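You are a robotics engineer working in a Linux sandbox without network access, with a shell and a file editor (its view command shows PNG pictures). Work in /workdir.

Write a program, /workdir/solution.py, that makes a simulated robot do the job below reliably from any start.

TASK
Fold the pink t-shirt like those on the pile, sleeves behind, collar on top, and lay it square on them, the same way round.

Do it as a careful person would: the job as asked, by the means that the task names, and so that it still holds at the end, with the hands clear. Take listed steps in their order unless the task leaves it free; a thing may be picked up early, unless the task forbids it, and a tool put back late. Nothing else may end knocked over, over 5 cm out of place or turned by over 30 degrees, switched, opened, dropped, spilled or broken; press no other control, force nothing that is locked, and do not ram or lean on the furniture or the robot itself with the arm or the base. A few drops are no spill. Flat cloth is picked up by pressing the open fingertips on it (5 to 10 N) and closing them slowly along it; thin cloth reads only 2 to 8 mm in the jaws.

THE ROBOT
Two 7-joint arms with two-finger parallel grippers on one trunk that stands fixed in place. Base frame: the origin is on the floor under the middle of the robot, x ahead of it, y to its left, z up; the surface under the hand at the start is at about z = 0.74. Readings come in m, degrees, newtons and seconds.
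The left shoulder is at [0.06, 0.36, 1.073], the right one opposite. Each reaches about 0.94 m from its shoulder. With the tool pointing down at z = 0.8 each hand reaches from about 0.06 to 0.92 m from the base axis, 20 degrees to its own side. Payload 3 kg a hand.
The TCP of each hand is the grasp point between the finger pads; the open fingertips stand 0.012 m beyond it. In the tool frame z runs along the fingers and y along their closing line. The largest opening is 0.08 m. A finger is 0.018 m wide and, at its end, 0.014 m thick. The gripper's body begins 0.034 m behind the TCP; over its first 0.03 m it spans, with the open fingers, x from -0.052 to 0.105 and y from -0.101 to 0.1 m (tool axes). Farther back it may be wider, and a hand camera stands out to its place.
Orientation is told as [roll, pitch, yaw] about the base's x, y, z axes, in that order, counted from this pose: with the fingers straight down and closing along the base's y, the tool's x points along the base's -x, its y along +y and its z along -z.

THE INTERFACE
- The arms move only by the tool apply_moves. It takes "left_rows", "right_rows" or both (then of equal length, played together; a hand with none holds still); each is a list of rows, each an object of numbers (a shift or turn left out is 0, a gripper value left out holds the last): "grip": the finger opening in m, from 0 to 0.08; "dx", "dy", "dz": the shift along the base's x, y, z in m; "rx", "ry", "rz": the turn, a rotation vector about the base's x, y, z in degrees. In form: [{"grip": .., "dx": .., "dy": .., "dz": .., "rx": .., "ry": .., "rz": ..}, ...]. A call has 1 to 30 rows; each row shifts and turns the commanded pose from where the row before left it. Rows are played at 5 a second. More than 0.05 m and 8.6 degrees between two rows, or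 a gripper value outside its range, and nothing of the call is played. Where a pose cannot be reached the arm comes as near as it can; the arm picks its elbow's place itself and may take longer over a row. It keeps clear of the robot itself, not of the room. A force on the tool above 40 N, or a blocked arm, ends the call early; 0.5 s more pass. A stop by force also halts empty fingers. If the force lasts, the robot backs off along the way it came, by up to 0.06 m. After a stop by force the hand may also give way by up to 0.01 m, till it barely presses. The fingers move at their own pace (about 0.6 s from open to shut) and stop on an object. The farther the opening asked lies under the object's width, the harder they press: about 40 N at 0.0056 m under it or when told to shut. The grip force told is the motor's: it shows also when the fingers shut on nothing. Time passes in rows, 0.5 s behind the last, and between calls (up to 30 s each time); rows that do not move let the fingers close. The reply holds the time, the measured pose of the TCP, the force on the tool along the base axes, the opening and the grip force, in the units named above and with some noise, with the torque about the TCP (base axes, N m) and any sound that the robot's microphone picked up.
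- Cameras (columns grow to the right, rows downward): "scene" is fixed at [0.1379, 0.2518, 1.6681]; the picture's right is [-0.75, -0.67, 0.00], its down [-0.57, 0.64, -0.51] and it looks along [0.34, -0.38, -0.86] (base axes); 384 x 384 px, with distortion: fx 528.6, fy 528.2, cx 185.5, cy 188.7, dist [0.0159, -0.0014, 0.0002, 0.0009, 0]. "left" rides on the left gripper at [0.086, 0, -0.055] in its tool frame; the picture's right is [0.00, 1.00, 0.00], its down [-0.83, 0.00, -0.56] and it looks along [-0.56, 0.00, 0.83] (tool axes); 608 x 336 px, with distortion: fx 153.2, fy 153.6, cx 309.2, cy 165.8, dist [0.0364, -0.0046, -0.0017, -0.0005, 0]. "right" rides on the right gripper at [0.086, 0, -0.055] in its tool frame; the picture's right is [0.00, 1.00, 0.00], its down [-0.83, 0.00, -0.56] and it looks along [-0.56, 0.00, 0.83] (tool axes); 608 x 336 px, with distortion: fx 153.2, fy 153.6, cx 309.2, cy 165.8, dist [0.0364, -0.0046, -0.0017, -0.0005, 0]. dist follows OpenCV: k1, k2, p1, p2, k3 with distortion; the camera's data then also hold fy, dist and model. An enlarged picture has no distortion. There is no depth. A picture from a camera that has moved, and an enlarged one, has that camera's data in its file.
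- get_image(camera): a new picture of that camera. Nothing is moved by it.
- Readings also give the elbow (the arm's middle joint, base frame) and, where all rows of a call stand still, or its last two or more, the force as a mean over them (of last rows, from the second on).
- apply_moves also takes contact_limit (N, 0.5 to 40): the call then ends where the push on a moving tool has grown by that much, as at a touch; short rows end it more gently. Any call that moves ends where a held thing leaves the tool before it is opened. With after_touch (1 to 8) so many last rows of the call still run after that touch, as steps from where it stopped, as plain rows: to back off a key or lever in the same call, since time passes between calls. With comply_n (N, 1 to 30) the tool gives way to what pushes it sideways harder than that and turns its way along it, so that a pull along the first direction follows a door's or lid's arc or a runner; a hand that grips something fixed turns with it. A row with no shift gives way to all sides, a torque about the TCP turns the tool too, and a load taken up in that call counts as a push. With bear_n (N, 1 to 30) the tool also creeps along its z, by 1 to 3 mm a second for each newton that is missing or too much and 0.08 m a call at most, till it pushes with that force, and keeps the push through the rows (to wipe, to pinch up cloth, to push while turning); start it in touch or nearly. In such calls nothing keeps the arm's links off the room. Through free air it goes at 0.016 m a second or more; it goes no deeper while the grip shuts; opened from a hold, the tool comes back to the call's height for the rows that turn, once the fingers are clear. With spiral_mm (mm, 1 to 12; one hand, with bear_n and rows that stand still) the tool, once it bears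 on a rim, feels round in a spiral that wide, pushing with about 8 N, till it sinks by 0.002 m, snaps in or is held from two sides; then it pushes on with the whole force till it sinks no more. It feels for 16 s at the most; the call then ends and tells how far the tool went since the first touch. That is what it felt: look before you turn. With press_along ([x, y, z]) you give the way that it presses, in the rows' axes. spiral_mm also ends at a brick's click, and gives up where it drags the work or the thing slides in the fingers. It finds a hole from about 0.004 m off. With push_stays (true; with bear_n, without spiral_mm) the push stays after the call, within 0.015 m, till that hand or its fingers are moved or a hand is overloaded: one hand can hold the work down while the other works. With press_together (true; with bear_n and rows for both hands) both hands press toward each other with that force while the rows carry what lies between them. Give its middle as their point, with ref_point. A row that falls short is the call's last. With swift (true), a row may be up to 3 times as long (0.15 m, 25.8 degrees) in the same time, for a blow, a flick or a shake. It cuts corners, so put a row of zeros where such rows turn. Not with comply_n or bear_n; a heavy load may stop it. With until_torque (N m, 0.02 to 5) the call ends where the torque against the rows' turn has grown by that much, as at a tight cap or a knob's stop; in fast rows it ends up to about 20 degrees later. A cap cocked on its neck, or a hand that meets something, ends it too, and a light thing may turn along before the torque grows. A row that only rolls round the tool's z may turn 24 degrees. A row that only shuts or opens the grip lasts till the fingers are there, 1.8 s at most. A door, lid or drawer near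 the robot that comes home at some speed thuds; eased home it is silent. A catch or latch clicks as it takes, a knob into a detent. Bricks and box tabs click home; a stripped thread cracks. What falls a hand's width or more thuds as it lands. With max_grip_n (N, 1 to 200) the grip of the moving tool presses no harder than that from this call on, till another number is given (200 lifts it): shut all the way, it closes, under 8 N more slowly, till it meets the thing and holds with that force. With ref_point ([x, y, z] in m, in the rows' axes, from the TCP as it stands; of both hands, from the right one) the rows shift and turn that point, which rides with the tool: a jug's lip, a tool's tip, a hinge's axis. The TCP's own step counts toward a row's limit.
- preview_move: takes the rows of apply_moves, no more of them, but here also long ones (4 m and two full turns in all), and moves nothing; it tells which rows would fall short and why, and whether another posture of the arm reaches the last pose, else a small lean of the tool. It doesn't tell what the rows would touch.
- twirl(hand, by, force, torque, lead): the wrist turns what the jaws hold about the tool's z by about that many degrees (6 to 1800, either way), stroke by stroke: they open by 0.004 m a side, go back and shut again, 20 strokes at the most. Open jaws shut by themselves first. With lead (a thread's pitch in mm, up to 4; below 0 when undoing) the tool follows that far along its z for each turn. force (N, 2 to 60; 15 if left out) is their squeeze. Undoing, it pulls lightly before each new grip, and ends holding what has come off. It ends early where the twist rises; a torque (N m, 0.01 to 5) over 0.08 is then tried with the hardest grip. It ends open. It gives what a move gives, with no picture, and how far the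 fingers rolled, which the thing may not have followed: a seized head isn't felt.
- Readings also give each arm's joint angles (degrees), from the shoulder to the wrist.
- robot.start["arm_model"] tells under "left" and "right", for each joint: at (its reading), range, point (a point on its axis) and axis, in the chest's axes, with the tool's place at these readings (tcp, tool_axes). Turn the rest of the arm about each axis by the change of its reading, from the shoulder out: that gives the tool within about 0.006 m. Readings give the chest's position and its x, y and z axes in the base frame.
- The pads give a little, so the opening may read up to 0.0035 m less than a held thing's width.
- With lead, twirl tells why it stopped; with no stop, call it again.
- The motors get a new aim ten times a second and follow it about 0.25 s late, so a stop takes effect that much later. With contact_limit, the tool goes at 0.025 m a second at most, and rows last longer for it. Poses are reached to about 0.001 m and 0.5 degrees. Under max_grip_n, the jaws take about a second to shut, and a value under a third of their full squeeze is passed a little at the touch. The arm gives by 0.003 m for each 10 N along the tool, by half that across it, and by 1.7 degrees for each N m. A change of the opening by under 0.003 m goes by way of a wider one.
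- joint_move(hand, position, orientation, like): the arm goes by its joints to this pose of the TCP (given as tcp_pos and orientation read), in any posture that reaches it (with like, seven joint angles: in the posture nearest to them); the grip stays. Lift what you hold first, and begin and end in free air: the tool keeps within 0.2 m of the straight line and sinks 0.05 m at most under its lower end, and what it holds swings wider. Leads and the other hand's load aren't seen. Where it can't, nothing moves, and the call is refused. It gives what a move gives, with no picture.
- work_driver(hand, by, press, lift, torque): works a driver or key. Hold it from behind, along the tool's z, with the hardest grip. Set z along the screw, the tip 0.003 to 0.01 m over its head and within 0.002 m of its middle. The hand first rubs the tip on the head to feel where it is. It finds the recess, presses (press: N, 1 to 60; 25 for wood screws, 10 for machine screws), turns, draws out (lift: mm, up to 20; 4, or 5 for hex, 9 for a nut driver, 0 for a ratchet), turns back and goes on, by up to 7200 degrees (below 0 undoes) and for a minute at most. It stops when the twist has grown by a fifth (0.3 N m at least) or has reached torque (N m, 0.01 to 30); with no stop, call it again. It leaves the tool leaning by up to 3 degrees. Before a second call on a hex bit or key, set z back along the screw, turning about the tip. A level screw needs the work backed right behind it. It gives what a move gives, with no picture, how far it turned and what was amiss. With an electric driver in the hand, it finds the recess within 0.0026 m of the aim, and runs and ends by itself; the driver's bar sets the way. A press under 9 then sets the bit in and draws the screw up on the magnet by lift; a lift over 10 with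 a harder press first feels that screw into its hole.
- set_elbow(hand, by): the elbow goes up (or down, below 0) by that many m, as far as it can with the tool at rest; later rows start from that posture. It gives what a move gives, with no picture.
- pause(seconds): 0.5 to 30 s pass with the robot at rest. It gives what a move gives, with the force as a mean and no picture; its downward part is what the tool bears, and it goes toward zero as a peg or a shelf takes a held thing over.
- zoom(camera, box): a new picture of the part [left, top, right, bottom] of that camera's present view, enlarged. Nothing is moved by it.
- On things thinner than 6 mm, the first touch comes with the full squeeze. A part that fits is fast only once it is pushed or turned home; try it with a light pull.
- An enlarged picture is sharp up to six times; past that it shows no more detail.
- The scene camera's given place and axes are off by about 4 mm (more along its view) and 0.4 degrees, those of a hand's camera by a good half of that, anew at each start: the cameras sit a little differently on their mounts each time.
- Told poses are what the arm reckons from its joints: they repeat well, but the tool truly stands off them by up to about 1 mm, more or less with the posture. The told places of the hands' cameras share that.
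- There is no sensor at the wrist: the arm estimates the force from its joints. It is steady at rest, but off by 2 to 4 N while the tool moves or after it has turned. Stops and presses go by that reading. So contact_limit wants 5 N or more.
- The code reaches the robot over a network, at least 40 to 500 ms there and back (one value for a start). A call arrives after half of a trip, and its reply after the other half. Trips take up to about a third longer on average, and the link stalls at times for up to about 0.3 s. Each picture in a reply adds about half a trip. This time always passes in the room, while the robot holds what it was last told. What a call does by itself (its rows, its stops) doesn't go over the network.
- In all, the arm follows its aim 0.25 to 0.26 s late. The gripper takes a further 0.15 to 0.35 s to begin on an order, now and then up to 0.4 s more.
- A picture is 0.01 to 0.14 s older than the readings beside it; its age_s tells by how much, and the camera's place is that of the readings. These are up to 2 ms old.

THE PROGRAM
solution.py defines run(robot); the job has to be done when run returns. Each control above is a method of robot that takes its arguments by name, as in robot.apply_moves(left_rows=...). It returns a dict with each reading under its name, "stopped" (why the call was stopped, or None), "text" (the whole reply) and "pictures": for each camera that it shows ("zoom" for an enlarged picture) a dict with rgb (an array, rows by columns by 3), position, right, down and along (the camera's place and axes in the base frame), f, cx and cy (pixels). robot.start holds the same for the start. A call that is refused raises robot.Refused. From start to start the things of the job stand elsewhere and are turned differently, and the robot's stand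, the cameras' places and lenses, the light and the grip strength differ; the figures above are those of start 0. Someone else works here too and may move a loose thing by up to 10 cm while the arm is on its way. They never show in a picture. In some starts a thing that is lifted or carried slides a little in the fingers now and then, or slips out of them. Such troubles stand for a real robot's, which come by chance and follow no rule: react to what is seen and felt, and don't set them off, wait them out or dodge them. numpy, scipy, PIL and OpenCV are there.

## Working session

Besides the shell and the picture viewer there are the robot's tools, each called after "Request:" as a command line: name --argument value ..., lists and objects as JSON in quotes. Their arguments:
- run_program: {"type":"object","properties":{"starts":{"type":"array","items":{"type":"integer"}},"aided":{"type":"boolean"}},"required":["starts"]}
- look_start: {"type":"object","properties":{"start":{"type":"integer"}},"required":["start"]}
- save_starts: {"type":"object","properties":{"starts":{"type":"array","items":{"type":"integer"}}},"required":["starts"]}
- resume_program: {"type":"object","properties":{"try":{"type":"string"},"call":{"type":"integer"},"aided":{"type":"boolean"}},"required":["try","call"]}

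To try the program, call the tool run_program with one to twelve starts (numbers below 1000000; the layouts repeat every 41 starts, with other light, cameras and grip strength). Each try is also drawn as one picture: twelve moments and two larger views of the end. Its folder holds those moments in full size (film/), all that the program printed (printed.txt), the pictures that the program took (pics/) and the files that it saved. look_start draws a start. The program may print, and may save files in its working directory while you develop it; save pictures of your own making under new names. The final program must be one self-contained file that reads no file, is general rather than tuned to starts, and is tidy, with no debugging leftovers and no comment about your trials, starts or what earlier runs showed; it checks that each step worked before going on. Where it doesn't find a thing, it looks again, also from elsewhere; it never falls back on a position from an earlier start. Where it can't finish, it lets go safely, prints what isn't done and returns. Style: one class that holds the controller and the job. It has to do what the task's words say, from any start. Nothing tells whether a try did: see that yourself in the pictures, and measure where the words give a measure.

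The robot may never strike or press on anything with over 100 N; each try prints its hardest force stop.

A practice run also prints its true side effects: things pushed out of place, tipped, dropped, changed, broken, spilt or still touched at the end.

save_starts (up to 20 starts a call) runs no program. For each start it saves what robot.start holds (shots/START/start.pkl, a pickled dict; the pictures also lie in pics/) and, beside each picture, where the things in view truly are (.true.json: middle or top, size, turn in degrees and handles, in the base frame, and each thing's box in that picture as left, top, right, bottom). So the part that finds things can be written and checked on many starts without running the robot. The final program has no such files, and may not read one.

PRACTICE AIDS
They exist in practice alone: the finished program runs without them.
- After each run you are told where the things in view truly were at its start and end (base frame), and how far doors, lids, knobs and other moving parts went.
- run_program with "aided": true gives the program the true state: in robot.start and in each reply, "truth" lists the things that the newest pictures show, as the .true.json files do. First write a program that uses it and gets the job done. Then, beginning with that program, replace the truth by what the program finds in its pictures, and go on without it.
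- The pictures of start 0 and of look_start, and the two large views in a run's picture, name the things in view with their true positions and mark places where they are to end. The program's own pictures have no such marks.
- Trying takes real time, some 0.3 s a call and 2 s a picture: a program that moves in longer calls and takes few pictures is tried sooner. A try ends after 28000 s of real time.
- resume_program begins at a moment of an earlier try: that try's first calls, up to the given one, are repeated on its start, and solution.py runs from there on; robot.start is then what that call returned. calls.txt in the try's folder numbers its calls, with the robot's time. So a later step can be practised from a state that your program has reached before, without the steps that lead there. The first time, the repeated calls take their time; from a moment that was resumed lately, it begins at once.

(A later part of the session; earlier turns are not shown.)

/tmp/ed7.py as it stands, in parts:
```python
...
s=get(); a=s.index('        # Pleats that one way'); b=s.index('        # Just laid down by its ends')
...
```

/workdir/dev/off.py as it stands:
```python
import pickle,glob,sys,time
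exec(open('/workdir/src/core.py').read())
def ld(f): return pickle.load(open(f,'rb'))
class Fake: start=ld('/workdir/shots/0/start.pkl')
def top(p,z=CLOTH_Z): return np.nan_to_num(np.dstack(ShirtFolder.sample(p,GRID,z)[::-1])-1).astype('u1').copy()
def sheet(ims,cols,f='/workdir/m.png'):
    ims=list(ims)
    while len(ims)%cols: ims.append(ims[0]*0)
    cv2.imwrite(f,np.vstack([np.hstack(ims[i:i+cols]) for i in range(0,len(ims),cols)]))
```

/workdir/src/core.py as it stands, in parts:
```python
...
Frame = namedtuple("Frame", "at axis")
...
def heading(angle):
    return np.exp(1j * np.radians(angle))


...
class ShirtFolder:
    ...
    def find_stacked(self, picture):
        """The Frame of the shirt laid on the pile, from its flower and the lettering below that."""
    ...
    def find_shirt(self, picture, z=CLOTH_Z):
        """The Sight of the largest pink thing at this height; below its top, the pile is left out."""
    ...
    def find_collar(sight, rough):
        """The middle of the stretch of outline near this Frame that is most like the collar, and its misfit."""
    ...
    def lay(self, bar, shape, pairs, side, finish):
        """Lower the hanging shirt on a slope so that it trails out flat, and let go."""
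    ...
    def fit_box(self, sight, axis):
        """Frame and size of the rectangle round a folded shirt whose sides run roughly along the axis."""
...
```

```bash
cd /workdir && cat dev/ed.py; cat dev/e27.py; cat dev/e28.py; grep -E "need|slide|match|SETB|take|faults|FORCED" runs/038_start108/log.txt | cut -c1-170
```

```text
import re
P='/workdir/src/core.py'
def get(): return open(P).read()
def rep(a,b,n=1):
    s=get(); assert s.count(a)==n,(s.count(a),a); open(P,'w').write(s.replace(a,b))
def method(name,new):
    s=get(); m=re.search(r'(    @staticmethod\n)?    def '+name+r'\(.*?(?=\n    (?:@staticmethod|def |# ---)|\n\ndef |\Z)',s,re.S); assert m,name
    new=new.strip('\n')
    open(P,'w').write(s[:m.start()]+(new+'\n' if new else '')+s[m.end()+(0 if new else 1):])
# e27.py lays files: what step() would do, drawn
exec(open('/workdir/dev/off.py').read())
class S(ShirtFolder):
    def note(s,*a): s.N.append(' '.join(str(np.round(x,3) if isinstance(x,(float,complex,np.ndarray)) else x) for x in a))
    def set_down_fingers(s,pl,*a): s.pl=pl; raise Setback('x')
    def survey(s,z): return s.find_shirt(s.p,z)
    def take_edge(s,si,a,b,n): s.E=(a,b,n); return super().take_edge(si,a,b,n)
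ims=[]; size=.8; res=.0036
for f in sorted(sys.argv[2:],key=lambda f:[int(x) for x in re.findall(r'\d+',f)]):
    p=ld(f); s=S(Fake); s.p=p; s.table=p['table']; s.pile=Frame(*p['pile']); s.lays=sys.argv[1].split(','); s.N=[]; s.E=None; s.pl={}
    t=time.process_time()
    try: s.step()
    except Setback as e:
        if str(e)!='x': s.N.append(str(e))
    t=time.process_time()-t
    c=s.find_shirt(p).points.mean(); a=np.arange(size/2,-size/2,-res); Z=c+a[:,None]+1j*a
    im=np.nan_to_num(np.dstack(ShirtFolder.sample(p,Z,CLOTH_Z)[::-1])-1).astype('u1').copy()
    px=lambda q:(round((size/2-(q-c).imag)/res),round((size/2-(q-c).real)/res))
    for h,q in s.pl.items(): cv2.putText(im,h[0].upper(),px(q),0,.4,(255,255,255))
    if s.E: cv2.line(im,px(s.E[0]),px(s.E[1]),(0,255,0))
    cv2.putText(im,f.split('/')[-2][9:]+' '+f.split('/')[-1][:3]+f" {s.E[2] if s.E else ''} {t:.1f}s",(3,12),0,.42,(0,255,255))
    for k,n in enumerate([n for n in s.N if n[:4] not in('take','need','pull')]): cv2.putText(im,n.replace('0.','.')[:40],(3,205+11*k),0,.34,(0,0,0))
    ims.append(im)
sheet(ims,7)
# planned slide for first strips of given runs
exec(open('/workdir/dev/off.py').read())
class S(ShirtFolder):
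    def note(s,*a):
        if a[0] in('slide','slide1'): print(*[np.round(x,3) if isinstance(x,(float,complex,np.ndarray)) else x for x in a],end=' ')
    def set_down_fingers(s,*a): raise Setback('')
    def survey(s,z): return s.find_shirt(s.p,z)
for d in sys.argv[1:]:
    seen=False
    for l in open(d+'/log.txt'):
        m=re.search(r'survey v(\d+)',l)
        if m: v=m[1]
        if '] box' in l: w=l.split()
        if '] skew' in l:
            p=ld(glob.glob(f'{d}/v{v}_*pkl')[0]); s=S(Fake); s.p=p; s.table=p['table']; s.pile=Frame(*p['pile']); s.up=heading(float(w[5]))
            print(d[5:],v,w[4],round(float(w[5])),end=' ')
            try: s.step()
            except Setback as e: print(e)
[22 t=56 w=493] take side
[33 t=84 w=696] match 0.95 (1, -1) 0.007 69.0 False
[33 t=84 w=696] FORCED h
[33 t=84 w=696] need -0.045
[33 t=84 w=696] slide (0.025+0.04j) -7.5 0.025 0.01 span 0.349 goal (0.025+0.04j) -7.5 0.025
[41 t=101 w=790] match 0.928 (1, -1) 0.006 61.5 False
[41 t=101 w=790] take hem
[55 t=140 w=1121] match 0.906 (1, -1) 0.004 -12.0 False
[55 t=140 w=1121] need -0.068
[55 t=140 w=1122] slide (0.138-0.02j) 45.0 0.02 0.01 span 0.355 goal (0.138-0.02j) 45.0 0.02
[63 t=160 w=1200] match 0.867 (1, -1) 0.006 30.0 False
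[63 t=160 w=1200] need -0.185
[63 t=160 w=1200] slide 0.08j 0.0 0.025 0.01 span 0.347 goal 0.08j 0.0 0.025
[71 t=177 w=1265] match 0.9 (1, -1) 0.006 30.0 False
[71 t=177 w=1265] need -0.055
[71 t=177 w=1265] slide (0.013-0.1j) 7.5 0.025 0.01 span 0.355 goal (0.013-0.1j) 7.5 0.025
[79 t=193 w=1340] match 0.894 (1, -1) 0.014 42.0 False
[79 t=193 w=1340] need -0.208
[79 t=193 w=1341] slide (-0.012+0.1j) 0.0 0.025 0.01 span 0.348 goal (-0.012+0.1j) 0.0 0.025
[87 t=209 w=1410] match 0.911 (1, -1) 0.006 36.0 False
[87 t=209 w=1410] SETBACK the shirt does not slide as it should
[93 t=216 w=1420] match 0.911 (1, -1) 0.006 37.5 False
[93 t=216 w=1420] SETBACK the shirt does not slide as it should
[99 t=223 w=1429] match 0.915 (1, -1) 0.005 39.0 False
[99 t=223 w=1429] SETBACK the shirt does not slide as it should
[124 t=284 w=1888] need -0.14
[124 t=284 w=1889] slide (0.013+0.06j) 0.0 0.025 0.01 span 0.342 goal (0.013+0.06j) 0.0 0.025
[132 t=300 w=1989] take side
[144 t=329 w=2288] match 0.927 (1, -1) 0.006 -93.0 True
[144 t=329 w=2288] need -0.107
[144 t=329 w=2288] slide (-0.025+0.14j) -60.0 0.024 -0.001 span 0.299 goal (-0.025+0.14j) -60.0 0.024
[152 t=346 w=2381] match 0.919 (1, -1) 0.009 -151.5 True
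[152 t=346 w=2381] take side
[164 t=378 w=2572] match 0.889 (1, -1) 0.021 -94.5 False
[164 t=378 w=2572] need -0.094
[164 t=378 w=2572] slide (0.088+0j) 60.0 0.025 0.01 span 0.33 goal (0.088+0j) 60.0 0.025
[172 t=397 w=2640] match 0.879 (1, -1) 0.018 -40.5 False
[172 t=397 w=2640] take hem
[185 t=431 w=2842] match 0.884 (1, -1) 0.009 -10.5 False
[204 t=478 w=3057] need -0.077
[204 t=478 w=3058] slide 0.04j 0.0 0.025 0.01 span 0.346 goal 0.04j 0.0 0.025
```

```bash
cd /workdir && grep -E "survey|match" runs/038_start108/log.txt | awk '/survey/{v=$5} /match/{print v,$0}' | cut -c1-70 | head -9; grep -E "survey|match|take|slide|faults" runs/038_start110/log.txt | awk '/survey/{v=$5;next} {print v,$0}' | cut -c1-90; cat dev/big.py
```

```text
v06 [33 t=84 w=696] match 0.95 (1, -1) 0.007 69.0 False
v08 [41 t=101 w=790] match 0.928 (1, -1) 0.006 61.5 False
v10 [55 t=140 w=1121] match 0.906 (1, -1) 0.004 -12.0 False
v12 [63 t=160 w=1200] match 0.867 (1, -1) 0.006 30.0 False
v14 [71 t=177 w=1265] match 0.9 (1, -1) 0.006 30.0 False
v16 [79 t=193 w=1340] match 0.894 (1, -1) 0.014 42.0 False
v18 [87 t=209 w=1410] match 0.911 (1, -1) 0.006 36.0 False
v20 [93 t=216 w=1420] match 0.911 (1, -1) 0.006 37.5 False
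v22 [99 t=223 w=1429] match 0.915 (1, -1) 0.005 39.0 False
v07 [41 t=90 w=833] take side
v09 [53 t=118 w=1105] slide (0.038+0j) 0.0 0.025 0.01 span 0.318 goal (0.038+0j) 0.0 0.025
v11 [61 t=133 w=1167] take side
v13 [73 t=162 w=1399] match 0.848 (1, -1) 0.025 -76.5 False
v13 [73 t=162 w=1399] slide (0.075+0.02j) 37.5 0.025 0.01 span 0.313 goal (0.075+0.02j) 37
v15 [81 t=176 w=1494] match 0.85 (1, -1) 0.026 -42.0 False
v15 [81 t=176 w=1494] take hem
v17 [95 t=210 w=1707] match 0.895 (1, -1) 0.015 3.0 False
v17 [95 t=210 w=1707] slide (0.113+0.02j) -30.0 0.025 0.01 span 0.319 goal (0.113+0.02j) -
v19 [103 t=226 w=1801] match 0.88 (1, -1) 0.012 -24.0 False
v19 [103 t=226 w=1801] take side
v21 [116 t=256 w=2042] match 0.883 (1, -1) 0.012 7.5 False
v21 [116 t=256 w=2042] take hem
v23 [130 t=289 w=2316] match 0.879 (1, -1) 0.013 4.5 False
v23 [130 t=289 w=2316] slide (0.075+0.06j) -30.0 0.025 0.01 span 0.335 goal (0.075+0.06j) 
v25 [138 t=305 w=2421] match 0.878 (1, -1) 0.011 -25.5 False
v28 [158 t=351 w=2725] take side
v30 [170 t=378 w=2899] match 0.955 (1, -1) 0.006 -72.0 True
v30 [170 t=378 w=2899] slide (-0.1-0.2j) 0.0 0.02 -0.086 span 0.317 goal (-0.1-0.2j) 0.0 0
v32 [178 t=394 w=2949] match 0.819 (1, -1) 1.011 -63.0 True
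v32 [178 t=394 w=2949] take side
v34 [190 t=426 w=3093] match 0.873 (1, -1) 0.019 -75.0 False
v34 [190 t=426 w=3094] slide (0.088+0.02j) 37.5 0.025 0.01 span 0.317 goal (0.088+0j) 37.5
v36 [198 t=441 w=3133] match 0.876 (1, -1) 0.019 -37.5 False
v36 [198 t=441 w=3133] take hem
v38 [213 t=481 w=3272] match 0.905 (1, -1) 0.009 3.0 False
v38 [213 t=481 w=3273] slide (0.1+0.02j) 37.5 0.025 0.01 span 0.355 goal (0.1+0.02j) 37.5 
# big.py cols size res files[@z]...
exec(open('/workdir/dev/off.py').read())
import re
ims=[]; size=float(sys.argv[2]); res=float(sys.argv[3])
for f in sorted(sys.argv[4:],key=lambda f:[int(x) for x in re.findall(r'\d+',f)]):
    z=CLOTH_Z
    if '@' in f: f,z=f.split('@'); z=float(z)
    p=ld(f); t=[t for t in p['truth'] or [] if t['name']=='pink t-shirt']
    if z>0.79: c=p['pile'][0]
    elif t: c=complex(*t[0]['centre'][:2])
    else:
        s=ShirtFolder(Fake); s.table=p['table']; s.pile=Frame(*p['pile']); si=s.find_shirt(p); c=si.points.mean() if si else .55+.1j
    a=np.arange(size/2,-size/2,-res); Z=c+a[:,None]+1j*a
    im=np.nan_to_num(np.dstack(ShirtFolder.sample(p,Z,z)[::-1])-1); im=np.clip(im*190/np.percentile(im[...,2],80),0,255).astype('u1').copy()
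    px=lambda q:(round((size/2-(q-c).imag)/res),round((size/2-(q-c).real)/res))
    for k,q in enumerate(t[0]['own_corners']+[t[0]['neck']] if t else []): cv2.circle(im,px(complex(*q[:2])),3,[(0,255,0),(0,255,0),(0,255,255),(0,255,255),(255,255,255)][k],1)
    if z>0.79: cv2.polylines(im,[np.array([px(q) for q in c+p['pile'][1]*ShirtFolder.rectangle(PILE_HALF)])],True,(0,255,0))
    cv2.line(im,(5,20),(5+round(.1/res),20),(0,255,255))
    cv2.putText(im,f.split('/')[-2].replace('start','')+' '+f.split('/')[-1][:-4]+f" c{p.get('call')}",(3,12),0,.42,(0,255,255)); ims.append(im)
sheet(ims,int(sys.argv[1]))
```

```bash
cd /workdir && python dev/big.py 4 0.76 0.002 runs/038_start108/v{10,12,14,16}_*pkl runs/038_start110/v{13,17,21,23}_*pkl
```

```text
(no output)
```

View /workdir/m.png

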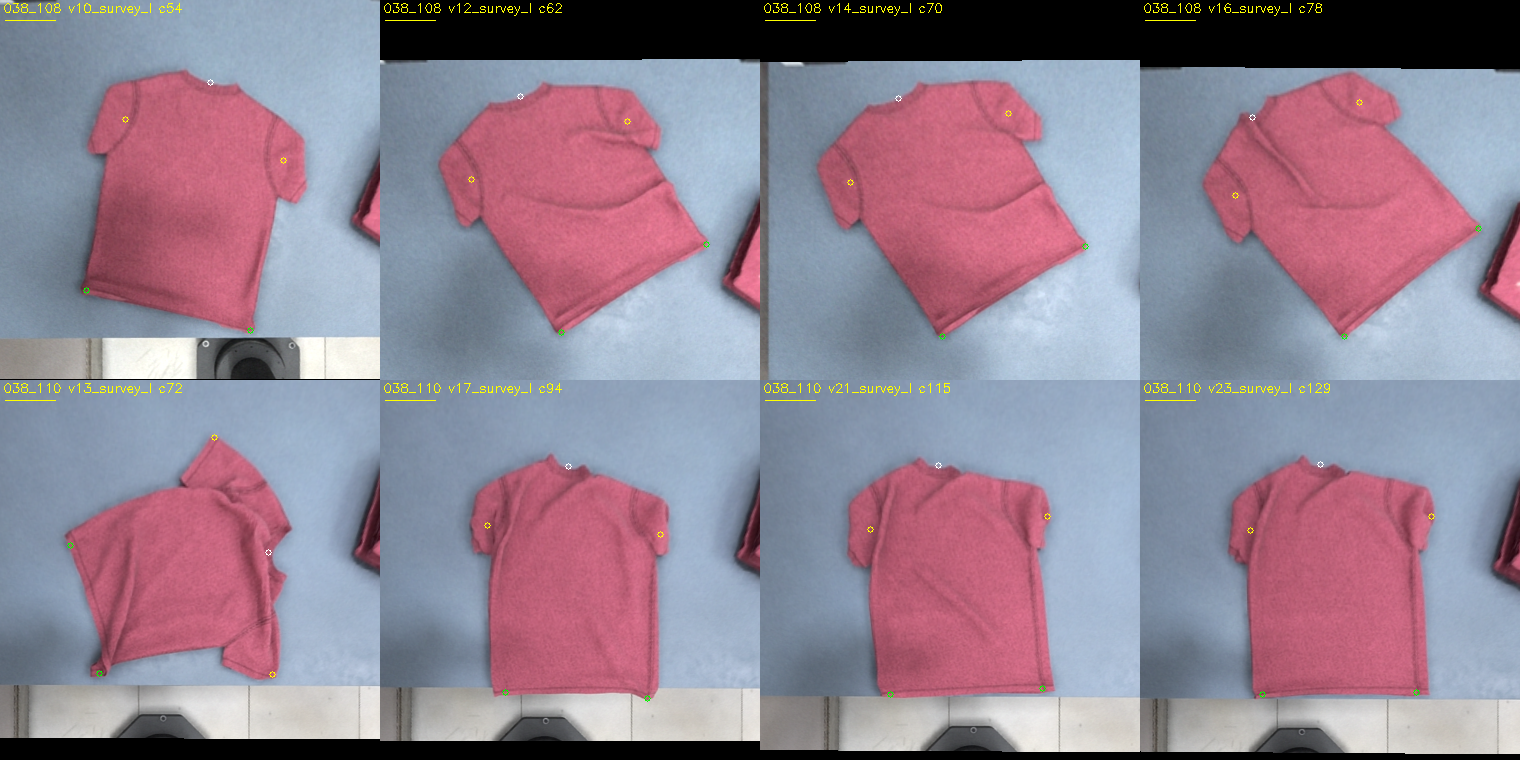

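```bash
cd /workdir && cat > dev/e29.py <<'E'
import sys,re,glob
for d in sys.argv[1:]:
    strip=pk=None
    try: L=open(d+'/log.txt').read().split('\n')
    except: continue
    for l in L:
        w=l.split()
        if '] box' in l:
            sz=complex(w[6])
            if sz.real>.4: strip=(sz,float(w[7]))
            else: pk=(sz,float(w[7]),w[8])
        if '] stack' in l and pk:
            print(d[5:].replace('start',''),'strip',strip and f'{strip[0].imag:.3f} {strip[1]:.2f}',f'pk {pk[0].real:.3f} {pk[0].imag:.3f} {pk[1]:.2f}',pk[2],'err',w[4],''.join(x+' ' for x in w[7:]).replace('0.0','')); pk=None
E
python dev/e29.py runs/03[0-8]_* | sort -k7
```

```text
032_22 strip 0.192 0.94 pk 0.253 0.195 0.89 (0.013+0j) err 0.021 [ 02 -09 21 -06] 
038_102 strip 0.197 0.94 pk 0.247 0.199 0.90 (0.008-0.019j) err 0.006 [06 03 02 02] 
031_140 strip 0.194 0.95 pk 0.238 0.200 0.92 (0.013+0.002j) err 0.008 [ 09 -08 -09 02] 
032_213 strip 0.193 0.94 pk 0.250 0.200 0.93 (0.017+0j) err 0.017 [ 03 01 1 -01] 
032_22 strip 0.201 0.92 pk 0.247 0.201 0.89 (0.012+0.008j) err 0.015 [ 06 -1 13 -05] 
032_25 strip 0.196 0.95 pk 0.243 0.201 0.92 (0.013-0.001j) err 0.017 [ 0. -05 17 01] 
038_107 strip 0.198 0.94 pk 0.250 0.201 0.92 (0.019+0.002j) err 0.007 [ 04 -01 -03 06] 
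038_109 strip 0.192 0.94 pk 0.246 0.202 0.89 (0.004+0.005j) err 0.01 [07 0. 06 1 ] 
032_212 strip 0.199 0.94 pk 0.246 0.202 0.93 (0.014+0.002j) err 0.015 [ 11 -04 01 15] 
032_27 strip 0.198 0.95 pk 0.232 0.203 0.89 (0.012-0.007j) err 0.011 [ 11 -09 -05 04] 
031_142 strip 0.199 0.94 pk 0.254 0.203 0.90 (0.001-0.007j) err 0.014 [-09 15 01 05] 
031_166 strip 0.197 0.93 pk 0.247 0.203 0.90 (0.01-0.013j) err 0.008 [01 04 03 09] 
038_103 strip 0.199 0.93 pk 0.230 0.203 0.90 (0.015+0.001j) err 0.013 [ 09 -13 -08 13] 
032_213 strip 0.194 0.95 pk 0.249 0.204 0.88 (0.021-0.008j) err 0.018 [06 02 18 01] 
032_28 strip 0.199 0.93 pk 0.243 0.204 0.89 (0.016-0j) err 0.046 [-16 37 3 -03] 
031_138 strip 0.198 0.95 pk 0.247 0.204 0.90 (0.024+0j) err 0.004 [ 05 04 -03 04] 
038_295 strip 0.202 0.95 pk 0.247 0.204 0.92 (0.011-0j) err 0.02 [ 03 0. -04 2 ] 
031_164 strip 0.196 0.93 pk 0.247 0.204 0.93 (0.011-0.006j) err 0.022 [ 03 -01 08 22] 
030_94 strip 0.199 0.94 pk 0.255 0.205 0.88 (0.013+0.003j) err 0.004 [ 07 -02 04 -0. ] 
038_296 strip 0.200 0.94 pk 0.245 0.205 0.89 (0.001-0.002j) err 0.008 [ 08 -03 -07 03] 
030_95 strip 0.195 0.94 pk 0.239 0.205 0.90 (0.017+0.003j) err 0.011 [05 05 02 13] 
032_24 strip 0.201 0.92 pk 0.244 0.205 0.91 (0.011-0.002j) err 0.019 [ 1 -07 -08 19] 
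037_65 strip 0.199 0.95 pk 0.244 0.205 0.92 (0.006-0.009j) err 0.003 [02 01 02 0. ] 
032_21 strip 0.201 0.94 pk 0.247 0.209 0.87 (0.011+0j) err 0.026 [-14 04 26 03] 
031_172 strip 0.200 0.93 pk 0.258 0.209 0.88 (0.017+0.002j) err 0.02 [08 11 21 0. ] 
032_25 strip 0.203 0.93 pk 0.247 0.209 0.90 (0.006-0.002j) err 0.021 [-02 -08 21 0. ] 
038_105 strip 0.206 0.94 pk 0.251 0.210 0.89 (0.014-0.009j) err 0.007 [ 02 -04 07 -03] 
030_98 strip 0.202 0.93 pk 0.250 0.210 0.90 (0.016+0.002j) err 0.014 [ 14 -06 15 05] 
030_99 strip 0.198 0.95 pk 0.245 0.210 0.92 (0.017+0.01j) err 0.009 [ 09 -04 09 01] 
030_132 strip 0.203 0.96 pk 0.259 0.210 0.93 (0.024-0.001j) err 0.011 [ 08 1 -04 12] 
030_129 strip 0.210 0.93 pk 0.250 0.210 0.94 (0.018-0.015j) err 0.01 [05 02 03 11] 
030_101 strip 0.199 0.94 pk 0.242 0.212 0.90 (0.007-0.003j) err 0.013 [02 09 04 13] 
031_168 strip 0.209 0.91 pk 0.251 0.213 0.93 (0.013-0.004j) err 0.007 [07 02 05 08] 
031_171 strip 0.210 0.92 pk 0.258 0.214 0.85 (0.029-0.002j) err 0.015 [-08 15 08 15] 
037_68 strip 0.204 0.93 pk 0.254 0.214 0.88 (0.006-0.003j) err 0.011 [ 01 -02 11 -06] 
031_137 strip 0.213 0.90 pk 0.249 0.214 0.89 (0.015+0.001j) err 0.015 [ 16 -04 15 04] 
031_170 strip 0.205 0.93 pk 0.245 0.215 0.89 (0.016+0.002j) err 0.005 [08 04 05 05] 
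030_100 strip 0.203 0.94 pk 0.246 0.216 0.88 (0.007-0.006j) err 0.01 [ 08 -01 11 07] 
038_106 strip 0.213 0.93 pk 0.248 0.217 0.91 (0.003+0j) err 0.021 [ 18 -05 03 21] 
031_135 strip 0.212 0.90 pk 0.249 0.217 0.91 (0.006-0.006j) err 0.011 [ 05 -04 1 11] 
038_104 strip 0.207 0.91 pk 0.249 0.218 0.87 (0.016-0.008j) err 0.029 [ 07 -05 14 21] 
030_97 strip 0.198 0.94 pk 0.256 0.219 0.89 (0.026-0.011j) err 0.021 [09 02 13 22] 
030_96 strip 0.206 0.91 pk 0.252 0.219 0.92 (0.017-0.015j) err 0.009 [09 08 01 09] 
031_172 strip 0.205 0.96 pk 0.245 0.221 0.90 (0.011+0.003j) err 0.017 [ 06 -03 18 01] 
037_67 strip 0.210 0.92 pk 0.240 0.222 0.92 (-0+0.005j) err 0.014 [ 07 -07 13 05] 
032_23 strip 0.211 0.90 pk 0.251 0.231 0.86 (0.019-0.008j) err 0.018 [ 06 -03 11 15] 
```

```bash
cd /workdir && cat dev/score.py; python dev/score.py runs/03[78]*/*check_stack*pkl runs/03[01]*/*check_stack*pkl | cut -c1-150
```

```text
# score.py pkls: truth of the stacked packet in the true pile frame
exec(open('/workdir/dev/off.py').read())
for f in sys.argv[1:]:
    p=ld(f); T=p['truth']; t=[t for t in T if t['name']=='pink t-shirt'][0]; P=max([t for t in T if t['name'].startswith('folded')],key=lambda t:t['centre'][2],default=None)
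    if len(sys.argv)==2: print(t); print(P)
    if P is None: print(f,'no pile'); continue
    c=complex(*P['centre'][:2]); ax=heading([v for k,v in P.items() if 'turn' in k or 'yaw' in k][0]+90)
    L=lambda q:(complex(*q[:2])-c)/ax
    C=np.array([L(q) for q in t['corners']]); C=C[np.argsort(np.angle(C))]
    mm=lambda z:f"{z.real*1000:4.0f},{z.imag*1000:4.0f}"
    print(f.split('/')[1][:12].ljust(12),'NR',mm(C[0]),'FR',mm(C[1]),'FL',mm(C[2]),'NL',mm(C[3]),'neck',mm(L(t['neck'])),'mid',mm(L(t['centre'])),'top',t['top_z'],'pile est',mm((p['pile'][0]-c)/ax),round(float(bearing(p['pile'][1]/ax)),1))
037_start65  NR -118, -92 FR  111,-102 FL  123,  90 NL  -99, 107 neck  122,  -9 mid   -0,   3 top 0.841 pile est    4,   1 -1.0
037_start67  NR -107, -92 FR  122,-101 FL  122, 113 NL  -97, 114 neck  125,  -8 mid    3,   6 top 0.84 pile est    4,  -0 0.0
037_start68  NR -111,-101 FR  120, -87 FL  103, 117 NL -109, 105 neck  121,   4 mid   -1,   5 top 0.837 pile est    6,  -1 1.0
038_start102 NR -118, -94 FR  117, -98 FL  107, 110 NL -113,  91 neck  122,  -8 mid   -4,  -0 top 0.836 pile est    1,   0 0.0
038_start103 NR -103,-107 FR  119,-121 FL  130,  77 NL -100,  94 neck  127,  -7 mid    7, -11 top 0.843 pile est    2,  -3 0.0
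038_start103 NR -101,-106 FR  123,-123 FL  131,  76 NL  -91,  96 neck  133, -10 mid   11, -13 top 0.841 pile est   12,  -7 0.0
038_start104 NR -108,-107 FR  114,-134 FL   97, 113 NL -117, 100 neck  118,  12 mid   -2,  -9 top 0.832 pile est   -1,  -2 1.0
038_start104 NR -108,-108 FR  113,-136 FL   98, 112 NL -112,  99 neck  122,   7 mid    0, -11 top 0.833 pile est    5,  -9 1.0
038_start105 NR -111,-103 FR  116,-104 FL  100, 114 NL -117,  92 neck  120,  -7 mid   -6,  -4 top 0.836 pile est    1,  -6 0.0
038_start106 NR -111,-108 FR  111,-137 FL  133,  55 NL -102,  88 neck  136,  13 mid   -1, -12 top 0.839 pile est    3,  -6 -2.0
038_start107 NR -127,-110 FR  109,-103 FL   95, 100 NL -124,  90 neck  108,   2 mid  -18,  -9 top 0.839 pile est   -4,  -9 1.0
038_start107 NR -121,-113 FR  117,-110 FL  106,  89 NL -108,  84 neck  122,  -8 mid  -10, -16 top 0.841 pile est    8, -22 0.0
038_start109 NR -114, -90 FR  109,-119 FL  107, 116 NL -110,  92 neck  127,  17 mid    3,  -5 top 0.835 pile est    1,  -1 0.0
038_start295 NR -122,-107 FR  105,-111 FL   97, 104 NL -119,  95 neck  111,   5 mid  -10,  -9 top 0.835 pile est   -2,  -1 1.0
038_start295 NR -118,-115 FR  112,-124 FL  103,  91 NL -103,  86 neck  118, -11 mid   -3, -19 top 0.841 pile est   11, -25 2.0
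038_start296 NR -119,-105 FR  116, -90 FL  106,  96 NL -120,  94 neck  124,  -2 mid   -9,  -7 top 0.836 pile est   -4,  -3 0.0
030_start100 NR -105,-103 FR  114,-112 FL  112, 100 NL -113,  98 neck  114,  14 mid   -1,   1 top 0.837 pile est    3,  -2 0.0
030_start101 NR -123,-101 FR   94,-119 FL  123,  85 NL -110, 105 neck  108,   2 mid  -11,  -5 top 0.835 pile est    3,  -5 -0.0
030_start129 NR -112,-101 FR  113,-103 FL  112, 111 NL -116,  98 neck  119,   2 mid   -4,  -1 top 0.838 pile est    1,   0 0.0
030_start132 NR -125,-101 FR  115,-108 FL  121,  91 NL -119, 104 neck  126,  -7 mid  -10,  -2 top 0.836 pile est   -0,   1 0.0
030_start94  NR -105, -98 FR  121, -98 FL  116, 104 NL -112, 101 neck  120,   8 mid   -0,   3 top 0.838 pile est    2,  -0 -0.0
030_start95  NR -122, -91 FR  101,-116 FL  113,  96 NL  -94, 107 neck  122,   1 mid   -0,  -2 top 0.837 pile est    2,  -1 -1.0
030_start96  NR -125, -95 FR  118,-120 FL  121,  95 NL -113, 103 neck  131, -20 mid   -5,  -2 top 0.837 pile est    1,  -2 0.0
030_start97  NR -107,-109 FR  109,-138 FL  119,  96 NL -117,  81 neck  129, -14 mid    3, -16 top 0.84 pile est    0,  -4 0.0
030_start98  NR -112,-107 FR  117,-120 FL  103, 117 NL -113,  97 neck  125,  21 mid   -0,  -3 top 0.834 pile est    2,  -5 0.0
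030_start99  NR -112,-103 FR  120, -79 FL  100, 119 NL -113, 104 neck  119,  25 mid   -5,   6 top 0.836 pile est   -2,   1 0.0
031_start135 NR -112,-103 FR  110,-124 FL  119, 113 NL -105, 102 neck  119,   5 mid    0,  -3 top 0.833 pile est    4,  -1 -0.0
031_start137 NR -101,-113 FR  125, -97 FL  113, 103 NL -110,  97 neck  125,  20 mid    3,  -4 top 0.833 pile est    5,  -4 0.0
031_start138 NR -113, -96 FR  118, -92 FL  112, 104 NL -108, 104 neck  121,  -3 mid   -5,   1 top 0.837 pile est   -1,   2 0.0
031_start140 NR -110, -98 FR  110,-104 FL  113,  93 NL -106,  95 neck  123,   4 mid    0,   0 top 0.838 pile est   -2,  -1 0.0
031_start142 NR -133, -94 FR   87,-117 FL  118,  98 NL -113, 106 neck  108, -17 mid  -11,  -2 top 0.837 pile est    3,  -1 -1.0
031_start164 NR -106,-101 FR   97,-135 FL  111,  99 NL -116,  96 neck  114,   2 mid   -0, -10 top 0.836 pile est    2,  -1 0.0
031_start166 NR -118, -91 FR  108,-116 FL   99, 119 NL -116,  98 neck  115,   1 mid   -5,  -2 top 0.832 pile est    0,  -1 0.0
031_start168 NR -114,-104 FR  113,-100 FL  106, 103 NL -107, 100 neck  120,  15 mid   -5,  -4 top 0.837 pile est    2,  -2 1.0
031_start170 NR -114, -98 FR  105, -94 FL  104, 106 NL -113, 112 neck  114,  21 mid   -9,   6 top 0.842 pile est   -0,   3 0.0
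031_start171 NR -134, -99 FR   97,-117 FL   81, 110 NL -121, 104 neck  104, -17 mid  -15,  -6 top 0.839 pile est    2,  -3 -1.0
031_start172 NR -119,-101 FR  120, -89 FL   92, 132 NL -126,  90 neck  113,  27 mid  -14,  10 top 0.841 pile est   -2,   0 1.0
031_start172 NR -111,-110 FR  118, -89 FL   95, 122 NL -115,  94 neck  119,   8 mid   -5,   2 top 0.84 pile est   -2,   0 1.0
```

```bash
cd /workdir && ls -lt --time-style=+%H:%M src | awk '{print $6,$7}' | tr '\n' ' '; echo; ls *.md *.txt 2>/dev/null; grep -h -E "^\s*def (stack|place|put|fold|pile|drape|z)" -A1 src/*.py | grep '"""' | sort | uniq -c; for f in src/j[1-4].py; do echo $f; head -c 500 $f; done
```

```text
  10:29 x3.py 10:18 x4.py 10:09 core_038.py 09:09 core.py 08:01 core_037.py 07:59 j6.py 07:58 dev.py 07:48 x2.py 07:48 x1.py 07:07 core_032.py 05:18 j5.py 05:17 core_031.py 04:24 core_030.py 03:52 core_029.py 03:19 core_028.py 23:47 j3.py 23:27 j4.py 23:11 j2.py 22:49 j1.py 
      8         """Bring what these hands hold to the middle of the table."""
      8         """Fold one side in, with its sleeve."""
      8         """Fold the strip's upper half onto the lower one, away from the robot, which brings the collar on top."""
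      8         """Lift the folded shirt by its fold and lay it on the pile, collar first. True if it then lies well."""
src/j1.py
class J(Dev):
    def after_lift(s):
        s.tr('hang')
        if s.var: s.shake([LEFT], *((0.07,) if s.var == 1 else (0j, -0.08))); s.tr('shaken')
    def after_taut(s, bar):
        s.st('taut'); s.tr(' ')
        if s.var: s.shake(HANDS, *((0.06j * heading(bar.angle),) if s.var == 1 else (0j, 0.08))); s.tr('shaken')
    def job(s):
        sight = s.survey(); s.var = round(s.robot.truth['centre'][0] * 1000) % 3; s.note('var', s.var); hs = 0
        while s.robot.t < 100 and hs < 2:
       src/j2.py
class J(Dev):
    def hanging(s):
        s.st('hanging'); s.photograph(LEFT, WHOLE_VIEW); s.tr(' ')
    def job(s):
        s.table = 0.23-0.562j
        for k in range(3):
            sight = s.survey(); flank = s.find_flanks(sight)[0]
            line, out, mid = s.measure_half_done(sight, flank)
            if s.fold_second_side(sight, flank, line, out, np.clip(2 * mid, 0.198, 0.225)): break
        axis = line.axis
        for k in range(3):
            sight = s.survey()
            main =src/j3.py
class J(Dev):
    def hanging(s):
        s.st('hanging'); s.photograph(LEFT, WHOLE_VIEW); s.photograph(RIGHT, WHOLE_VIEW); s.tr(' ')
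    def job(s):
        s.table = 0.23-0.562j; s.up = heading(-24)
        for k in range(3):
            sight = s.survey()
            strip, size = s.fit_box(sight, s.up); s.note('strip', strip.at, float(bearing(strip.axis)), size)
            if s.fold_across(sight, strip, size): break
        for k in range(3):
            sight = s.survey(PACKET_Z)
         src/j4.py
class J(Dev):
    def job(s):
        for c in (0.55+0j, 0.55+0.2j):
            for span in (0.17, 0.25, 0.33):
                for sg in (-1, 1):
                    s.move(s.on_bar(Bar(c, 0.87, 90, span)))
                    for hand in HANDS:
                        aim = s.pose(hand); sw = -bearing(aim.at - SHOULDER[hand]) * SIDE[hand]
                        try: s.state = s.robot.joint_move(hand=hand, position=s.state[hand + "_tcp_pos"], orientation=s.state[hand + "_orientation"], like=[
```

```bash
cd /workdir && f() { ls runs/$1_start$2/*check_stack*pkl | head -1; }; g() { n=$(basename $(f $1 $2) | cut -c2-3); printf "runs/$1_start$2/v%02d_survey_l.pkl" $((10#$n-3)); }; A=""; for p in "038 104" "038 106" "030 97" "031 164" "038 109" "031 135"; do A="$A $(g $p)@0.753 $(f $p)@0.815"; done; python dev/big.py 4 0.34 0.0009 $A
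```

```text
(no output)
```

View /workdir/m.png

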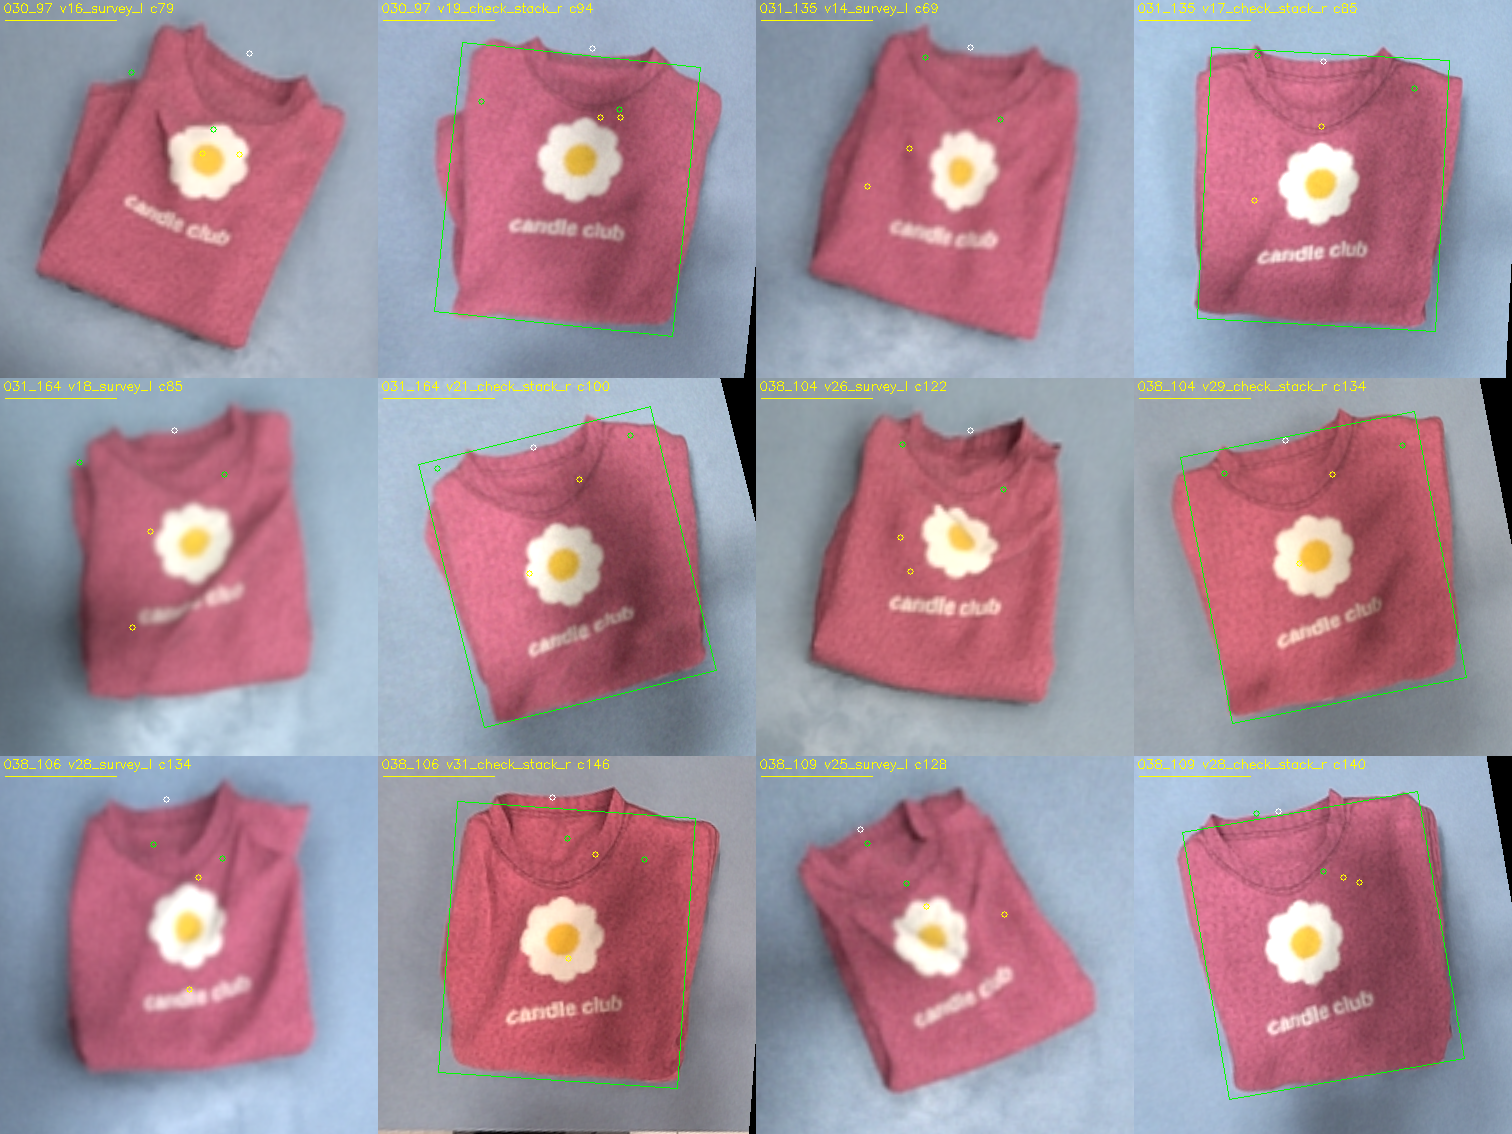

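```bash
cd /workdir && cat > dev/e30.py <<'E'
# widths of first/second folded side at the shoulder: after fold 1, in the strip, on the pile
exec(open('/workdir/dev/off.py').read())
R=[]
for d in sys.argv[1:]:
    side=half=v=sv=None; lay=''
    if not glob.glob(d+'/*check_stack*pkl'): continue
    for l in open(d+'/log.txt'):
        m=re.search(r'survey v(\d+)',l); w=l.split()
        if m: v=m[1]
        if '] take' in l: lay=w[4]
        m=re.search(r'match \S+ \((-?1),\)',l)
        if m: side=-int(m[1]); sv=None
        if '] edge' in l: half=float(w[5])
        if '] box' in l and sv is None: sv=v; up=heading(float(w[5]))
        if '] stack' in l: break
    if side is None or sv is None: continue
    p=ld(glob.glob(f'{d}/v{sv}_*pkl')[0]); s=ShirtFolder(Fake); s.table=p['table']; s.pile=Frame(*p['pile']); si=s.find_shirt(p)
    box,size=s.fit_box(si,up); col,mis=s.find_collar(si,Frame(box.at+(size.real/2-.01)*box.axis,box.axis))
    t=[t for t in p['truth'] if t['name']=='pink t-shirt'][0]; nk=complex(*t['neck'][:2])
    L=(si.outline-nk)/box.axis; W=lambda a,b:[(sg*side*L.imag[(L.real<-a)&(L.real>-b)]).max() for sg in(1,-1)]
    st=W(.02,.06)+W(.22,.26)+W(.38,.43)
    p=ld(sorted(glob.glob(d+'/*check_stack*pkl'))[0]); T=p['truth']; t=[t for t in T if t['name']=='pink t-shirt'][0]; P=max([t for t in T if t['name'].startswith('folded')],key=lambda t:t['centre'][2])
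    c=complex(*P['centre'][:2]); ax=heading(P['yaw']+90); L=lambda q:(complex(*q[:2])-c)/ax
    C=np.array([L(q) for q in t['corners']]); C=C[np.argsort(np.angle(C))].imag; n=L(t['neck']).imag
    s.pile=Frame(c,ax); f=((s.find_stacked(p).at-c)/ax).imag
    r=[f-C[1],C[2]-f][::side]+[f-C[0],C[3]-f][::side]
    row=np.array([half]+st+r+[-side*n,-side*f,f,((p['pile'][0]-c)/ax).imag])*1000; R.append(row)
    print(d[5:].replace('start','').ljust(8),lay[:4].ljust(4),f'{side:2d}',' '.join(f'{x:4.0f}' for x in row))
print('                 half | strip top1 top2 mid1 mid2 hem1 hem2 | pile top1 top2 fold1 fold2 | neck->1 flower->1 flower_y pile_est_y')
print(' '*16,' '.join(f'{x:4.0f}' for x in np.mean(R,0))); print(' '*16,' '.join(f'{x:4.0f}' for x in np.std(R,0)))
E
python dev/e30.py runs/03[0178]_*
```

```text
030_100        1   89   98  100   98  105   95   93  117   94  108   93  -14   -6    6   -2
030_101        1   96   96   93  105   96   96   89  115   89   97  108   -2    4   -4   -5
030_129        1   94   88  108   98  109   90  109   99  115   97  102   -2    4   -4    0
030_132        1   93   92   98   98  102   95  102  106   93   99  106    7    1   -1    1
030_94         1   98   95   91  100   95   97   91  108   94  107   91   -8  -10   10   -0
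030_95         1   96   95   91  104   94   99   90  123   89   97  100   -1   -7    7   -1
030_96         1   99   95   96  106  100   93   94  105  111   79  119   20   15  -15   -2
030_97         1   95  106   85  111   84  106   86  124  110   95   95   14   14  -14   -4
030_98         1   98  105   91  108   93  106   92  129  108  116   88  -21   -9    9   -5
030_99         1  100  104   84  112   91  106   88  100   99  124   83  -25  -20   20    1
031_135        1   94  101   90  109   95  110  103  125  113  103  101   -5   -0    0   -1
031_137        1   99   99   91  109   97  102   96  109   91  125   85  -20  -12   12   -4
031_138        1   93   95   95  100   99   93   94   97   99  101   99    3   -5    5    2
031_140        1   94  106   84  106   89   99   80  109   89  103   90   -4   -5    5   -1
031_142        1   94   94   93  101   95   96   95  114  101   91  109   17    3   -3   -1
031_164        1  105  105   84  113   84  102   85  134   99  101   96   -2    0   -0   -1
031_166        1   94   84   95   95  100   89   96  118  116   94   95   -1   -2    2   -1
031_168        1   98  104   89  112   87  106   91  110   94  113   91  -15   -9    9   -2
031_170        1  103  101   90  109   99  102   88  111   89  114   96  -21  -16   16    3
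031_171        1   95   84  106   94  114   85  105  107  119   90  114   17   10  -10   -3
031_172        1   97   97   92  104   94  100   93  102  119  114   77  -27  -13   13    0
037_65   hem   1   90   85  103   91  107   89  105  101   91   91  108    9    1   -1    1
037_67   side -1   98  101   81  115   85  113   91   99  114  101  105   -8   14   14   -0
037_68   side  1   99   95   98  102  102   95   97   96  108  111   95   -4   -9    9   -1
038_102  hem   1   82   81  104   85  109   82  106   91  117   87   98    8    7   -7    0
038_103  side  1   97  102   92  102   97   98   91  113   85   99  102    7    8   -8   -3
038_104  side  1   97  100   88  108   93  101   88  135  111  108   98  -12   -1    1   -2
038_105  hem   1   83   83  109   91  118   84  111  101  117  100   95    7    3   -3   -6
038_106  side  1  115  121   84  123   81  113   78  134   58  104   92  -13    4   -4   -6
038_107  side  1   94   93   91   97  100   95   91   99  104  106   94   -2    5   -5   -9
038_109  corn -1   84   76  109   78  112   73  108  105  130   81  101   17   11   11   -1
038_295  side  1   99  102   92  107   94  105   91  112  103  108   94   -5   -1    1   -1
038_296  side -1   95   90   89  108   92   98   96   97   89   96  103   -2   -2   -2   -3
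                 half | strip top1 top2 mid1 mid2 hem1 hem2 | pile top1 top2 fold1 fold2 | neck->1 flower->1 flower_y pile_est_y
                   96   96   94  103   97   97   94  110  102  102   98   -3   -1    2   -2
                    6    9    7    9    9    9    8   12   14   11    9   13    9    8    2
```

```bash
cd /workdir && python - <<'E'
import glob,re
R=[]
for d in sorted(glob.glob('runs/03[12378]_*')):
    p=None
    try: L=open(d+'/log.txt').read().split('\n')
    except: continue
    lay=''
    for l in L:
        if '] take' in l: lay=l.split()[4]
        if '] match' in l: m=l.split()
        if '] pulls' in l: p=re.findall(r'0\.\d*',l.split('pulls')[1]); pm=m
        if '] edge' in l and p: R.append((float(p[1]),float(p[0]),float(l.split()[5]),lay,d[5:].replace('start',''),pm[4],pm[-2])); p=None
for r in sorted(R): print(*r,end=' | ')
E
```

```text
0.01 0.01 0.09 side 038_294 0.942 -136.5 | 0.01 0.01 0.091  032_26 0.925 -91.5 | 0.01 0.01 0.092 side 037_62 0.924 -96.0 | 0.01 0.012 0.1  031_172 0.945 -75.0 | 0.01 0.014 0.093 side 037_62 0.926 58.5 | 0.01 0.016 0.093  032_27 0.921 54.0 | 0.01 0.017 0.092  032_212 0.943 -94.5 | 0.01 0.018 0.095  031_171 0.941 55.5 | 0.01 0.02 0.091 hem 037_65 0.929 55.5 | 0.01 0.021 0.091  032_21 0.946 63.0 | 0.01 0.024 0.091  032_28 0.927 73.5 | 0.01 0.035 0.093  031_172 0.94 72.0 | 0.01 0.037 0.102  031_164 0.928 61.5 | 0.011 0.014 0.092  032_22 0.925 73.5 | 0.011 0.022 0.096  032_20 0.937 -93.0 | 0.012 0.022 0.1  032_26 0.944 69.0 | 0.013 0.023 0.096  031_173 0.94 69.0 | 0.013 0.023 0.096  032_213 0.943 73.5 | 0.013 0.024 0.097  032_25 0.921 75.0 | 0.013 0.039 0.094  031_135 0.94 51.0 | 0.014 0.018 0.101  031_170 0.946 76.5 | 0.014 0.027 0.094  032_213 0.946 75.0 | 0.014 0.028 0.099  031_137 0.945 52.5 | 0.015 0.018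 0.102  032_212 0.941 54.0 | 0.015 0.032 0.1  032_23 0.94 72.0 | 0.015 0.034 0.094  032_25 0.946 72.0 | 0.016 0.012 0.098 side 037_67 0.938 -96.0 | 0.016 0.023 0.094  031_166 0.943 48.0 | 0.016 0.034 0.094  031_142 0.946 51.0 | 0.017 0.01 0.095 side 038_296 0.937 -117.0 | 0.017 0.021 0.099 side 037_69 0.947 73.5 | 0.017 0.027 0.099 side 037_68 0.935 54.0 | 0.017 0.032 0.097 side 037_63 0.948 78.0 | 0.018 0.01 0.08 hem 038_102 0.911 37.5 | 0.018 0.02 0.097 side 038_106 0.942 64.5 | 0.018 0.021 0.098 side 037_66 0.935 73.5 | 0.018 0.023 0.098  031_140 0.941 69.0 | 0.02 0.013 0.098  032_22 0.94 76.5 | 0.02 0.027 0.091 side 037_254 0.939 73.5 | 0.021 0.01 0.085  031_173 0.931 -117.0 | 0.021 0.012 0.092 side 038_107 0.941 73.5 | 0.021 0.023 0.098  032_24 0.936 64.5 | 0.022 0.015 0.088 corners 038_294 0.956 58.5 | 0.023 0.01 0.085 corners 038_109 0.93 -76.5 | 0.024 0.025 0.099 side 037_63 0.961 75.0 | 0.026 0.01 0.081 hem 038_105 0.887 36.0 | 0.026 0.011 0.101 side 038_104 0.942 73.5 | 0.027 0.013 0.098 side 038_295 0.935 73.5 | 0.027 0.037 0.096  031_138 0.945 73.5 | 0.033 0.014 0.101 side 038_109 0.933 52.5 | 0.035 0.01 0.115 side 038_106 0.901 69.0 | 0.035 0.012 0.097 side 038_103 0.945 60.0 | 0.044 0.045 0.102  031_168 0.939 75.0 | 
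```

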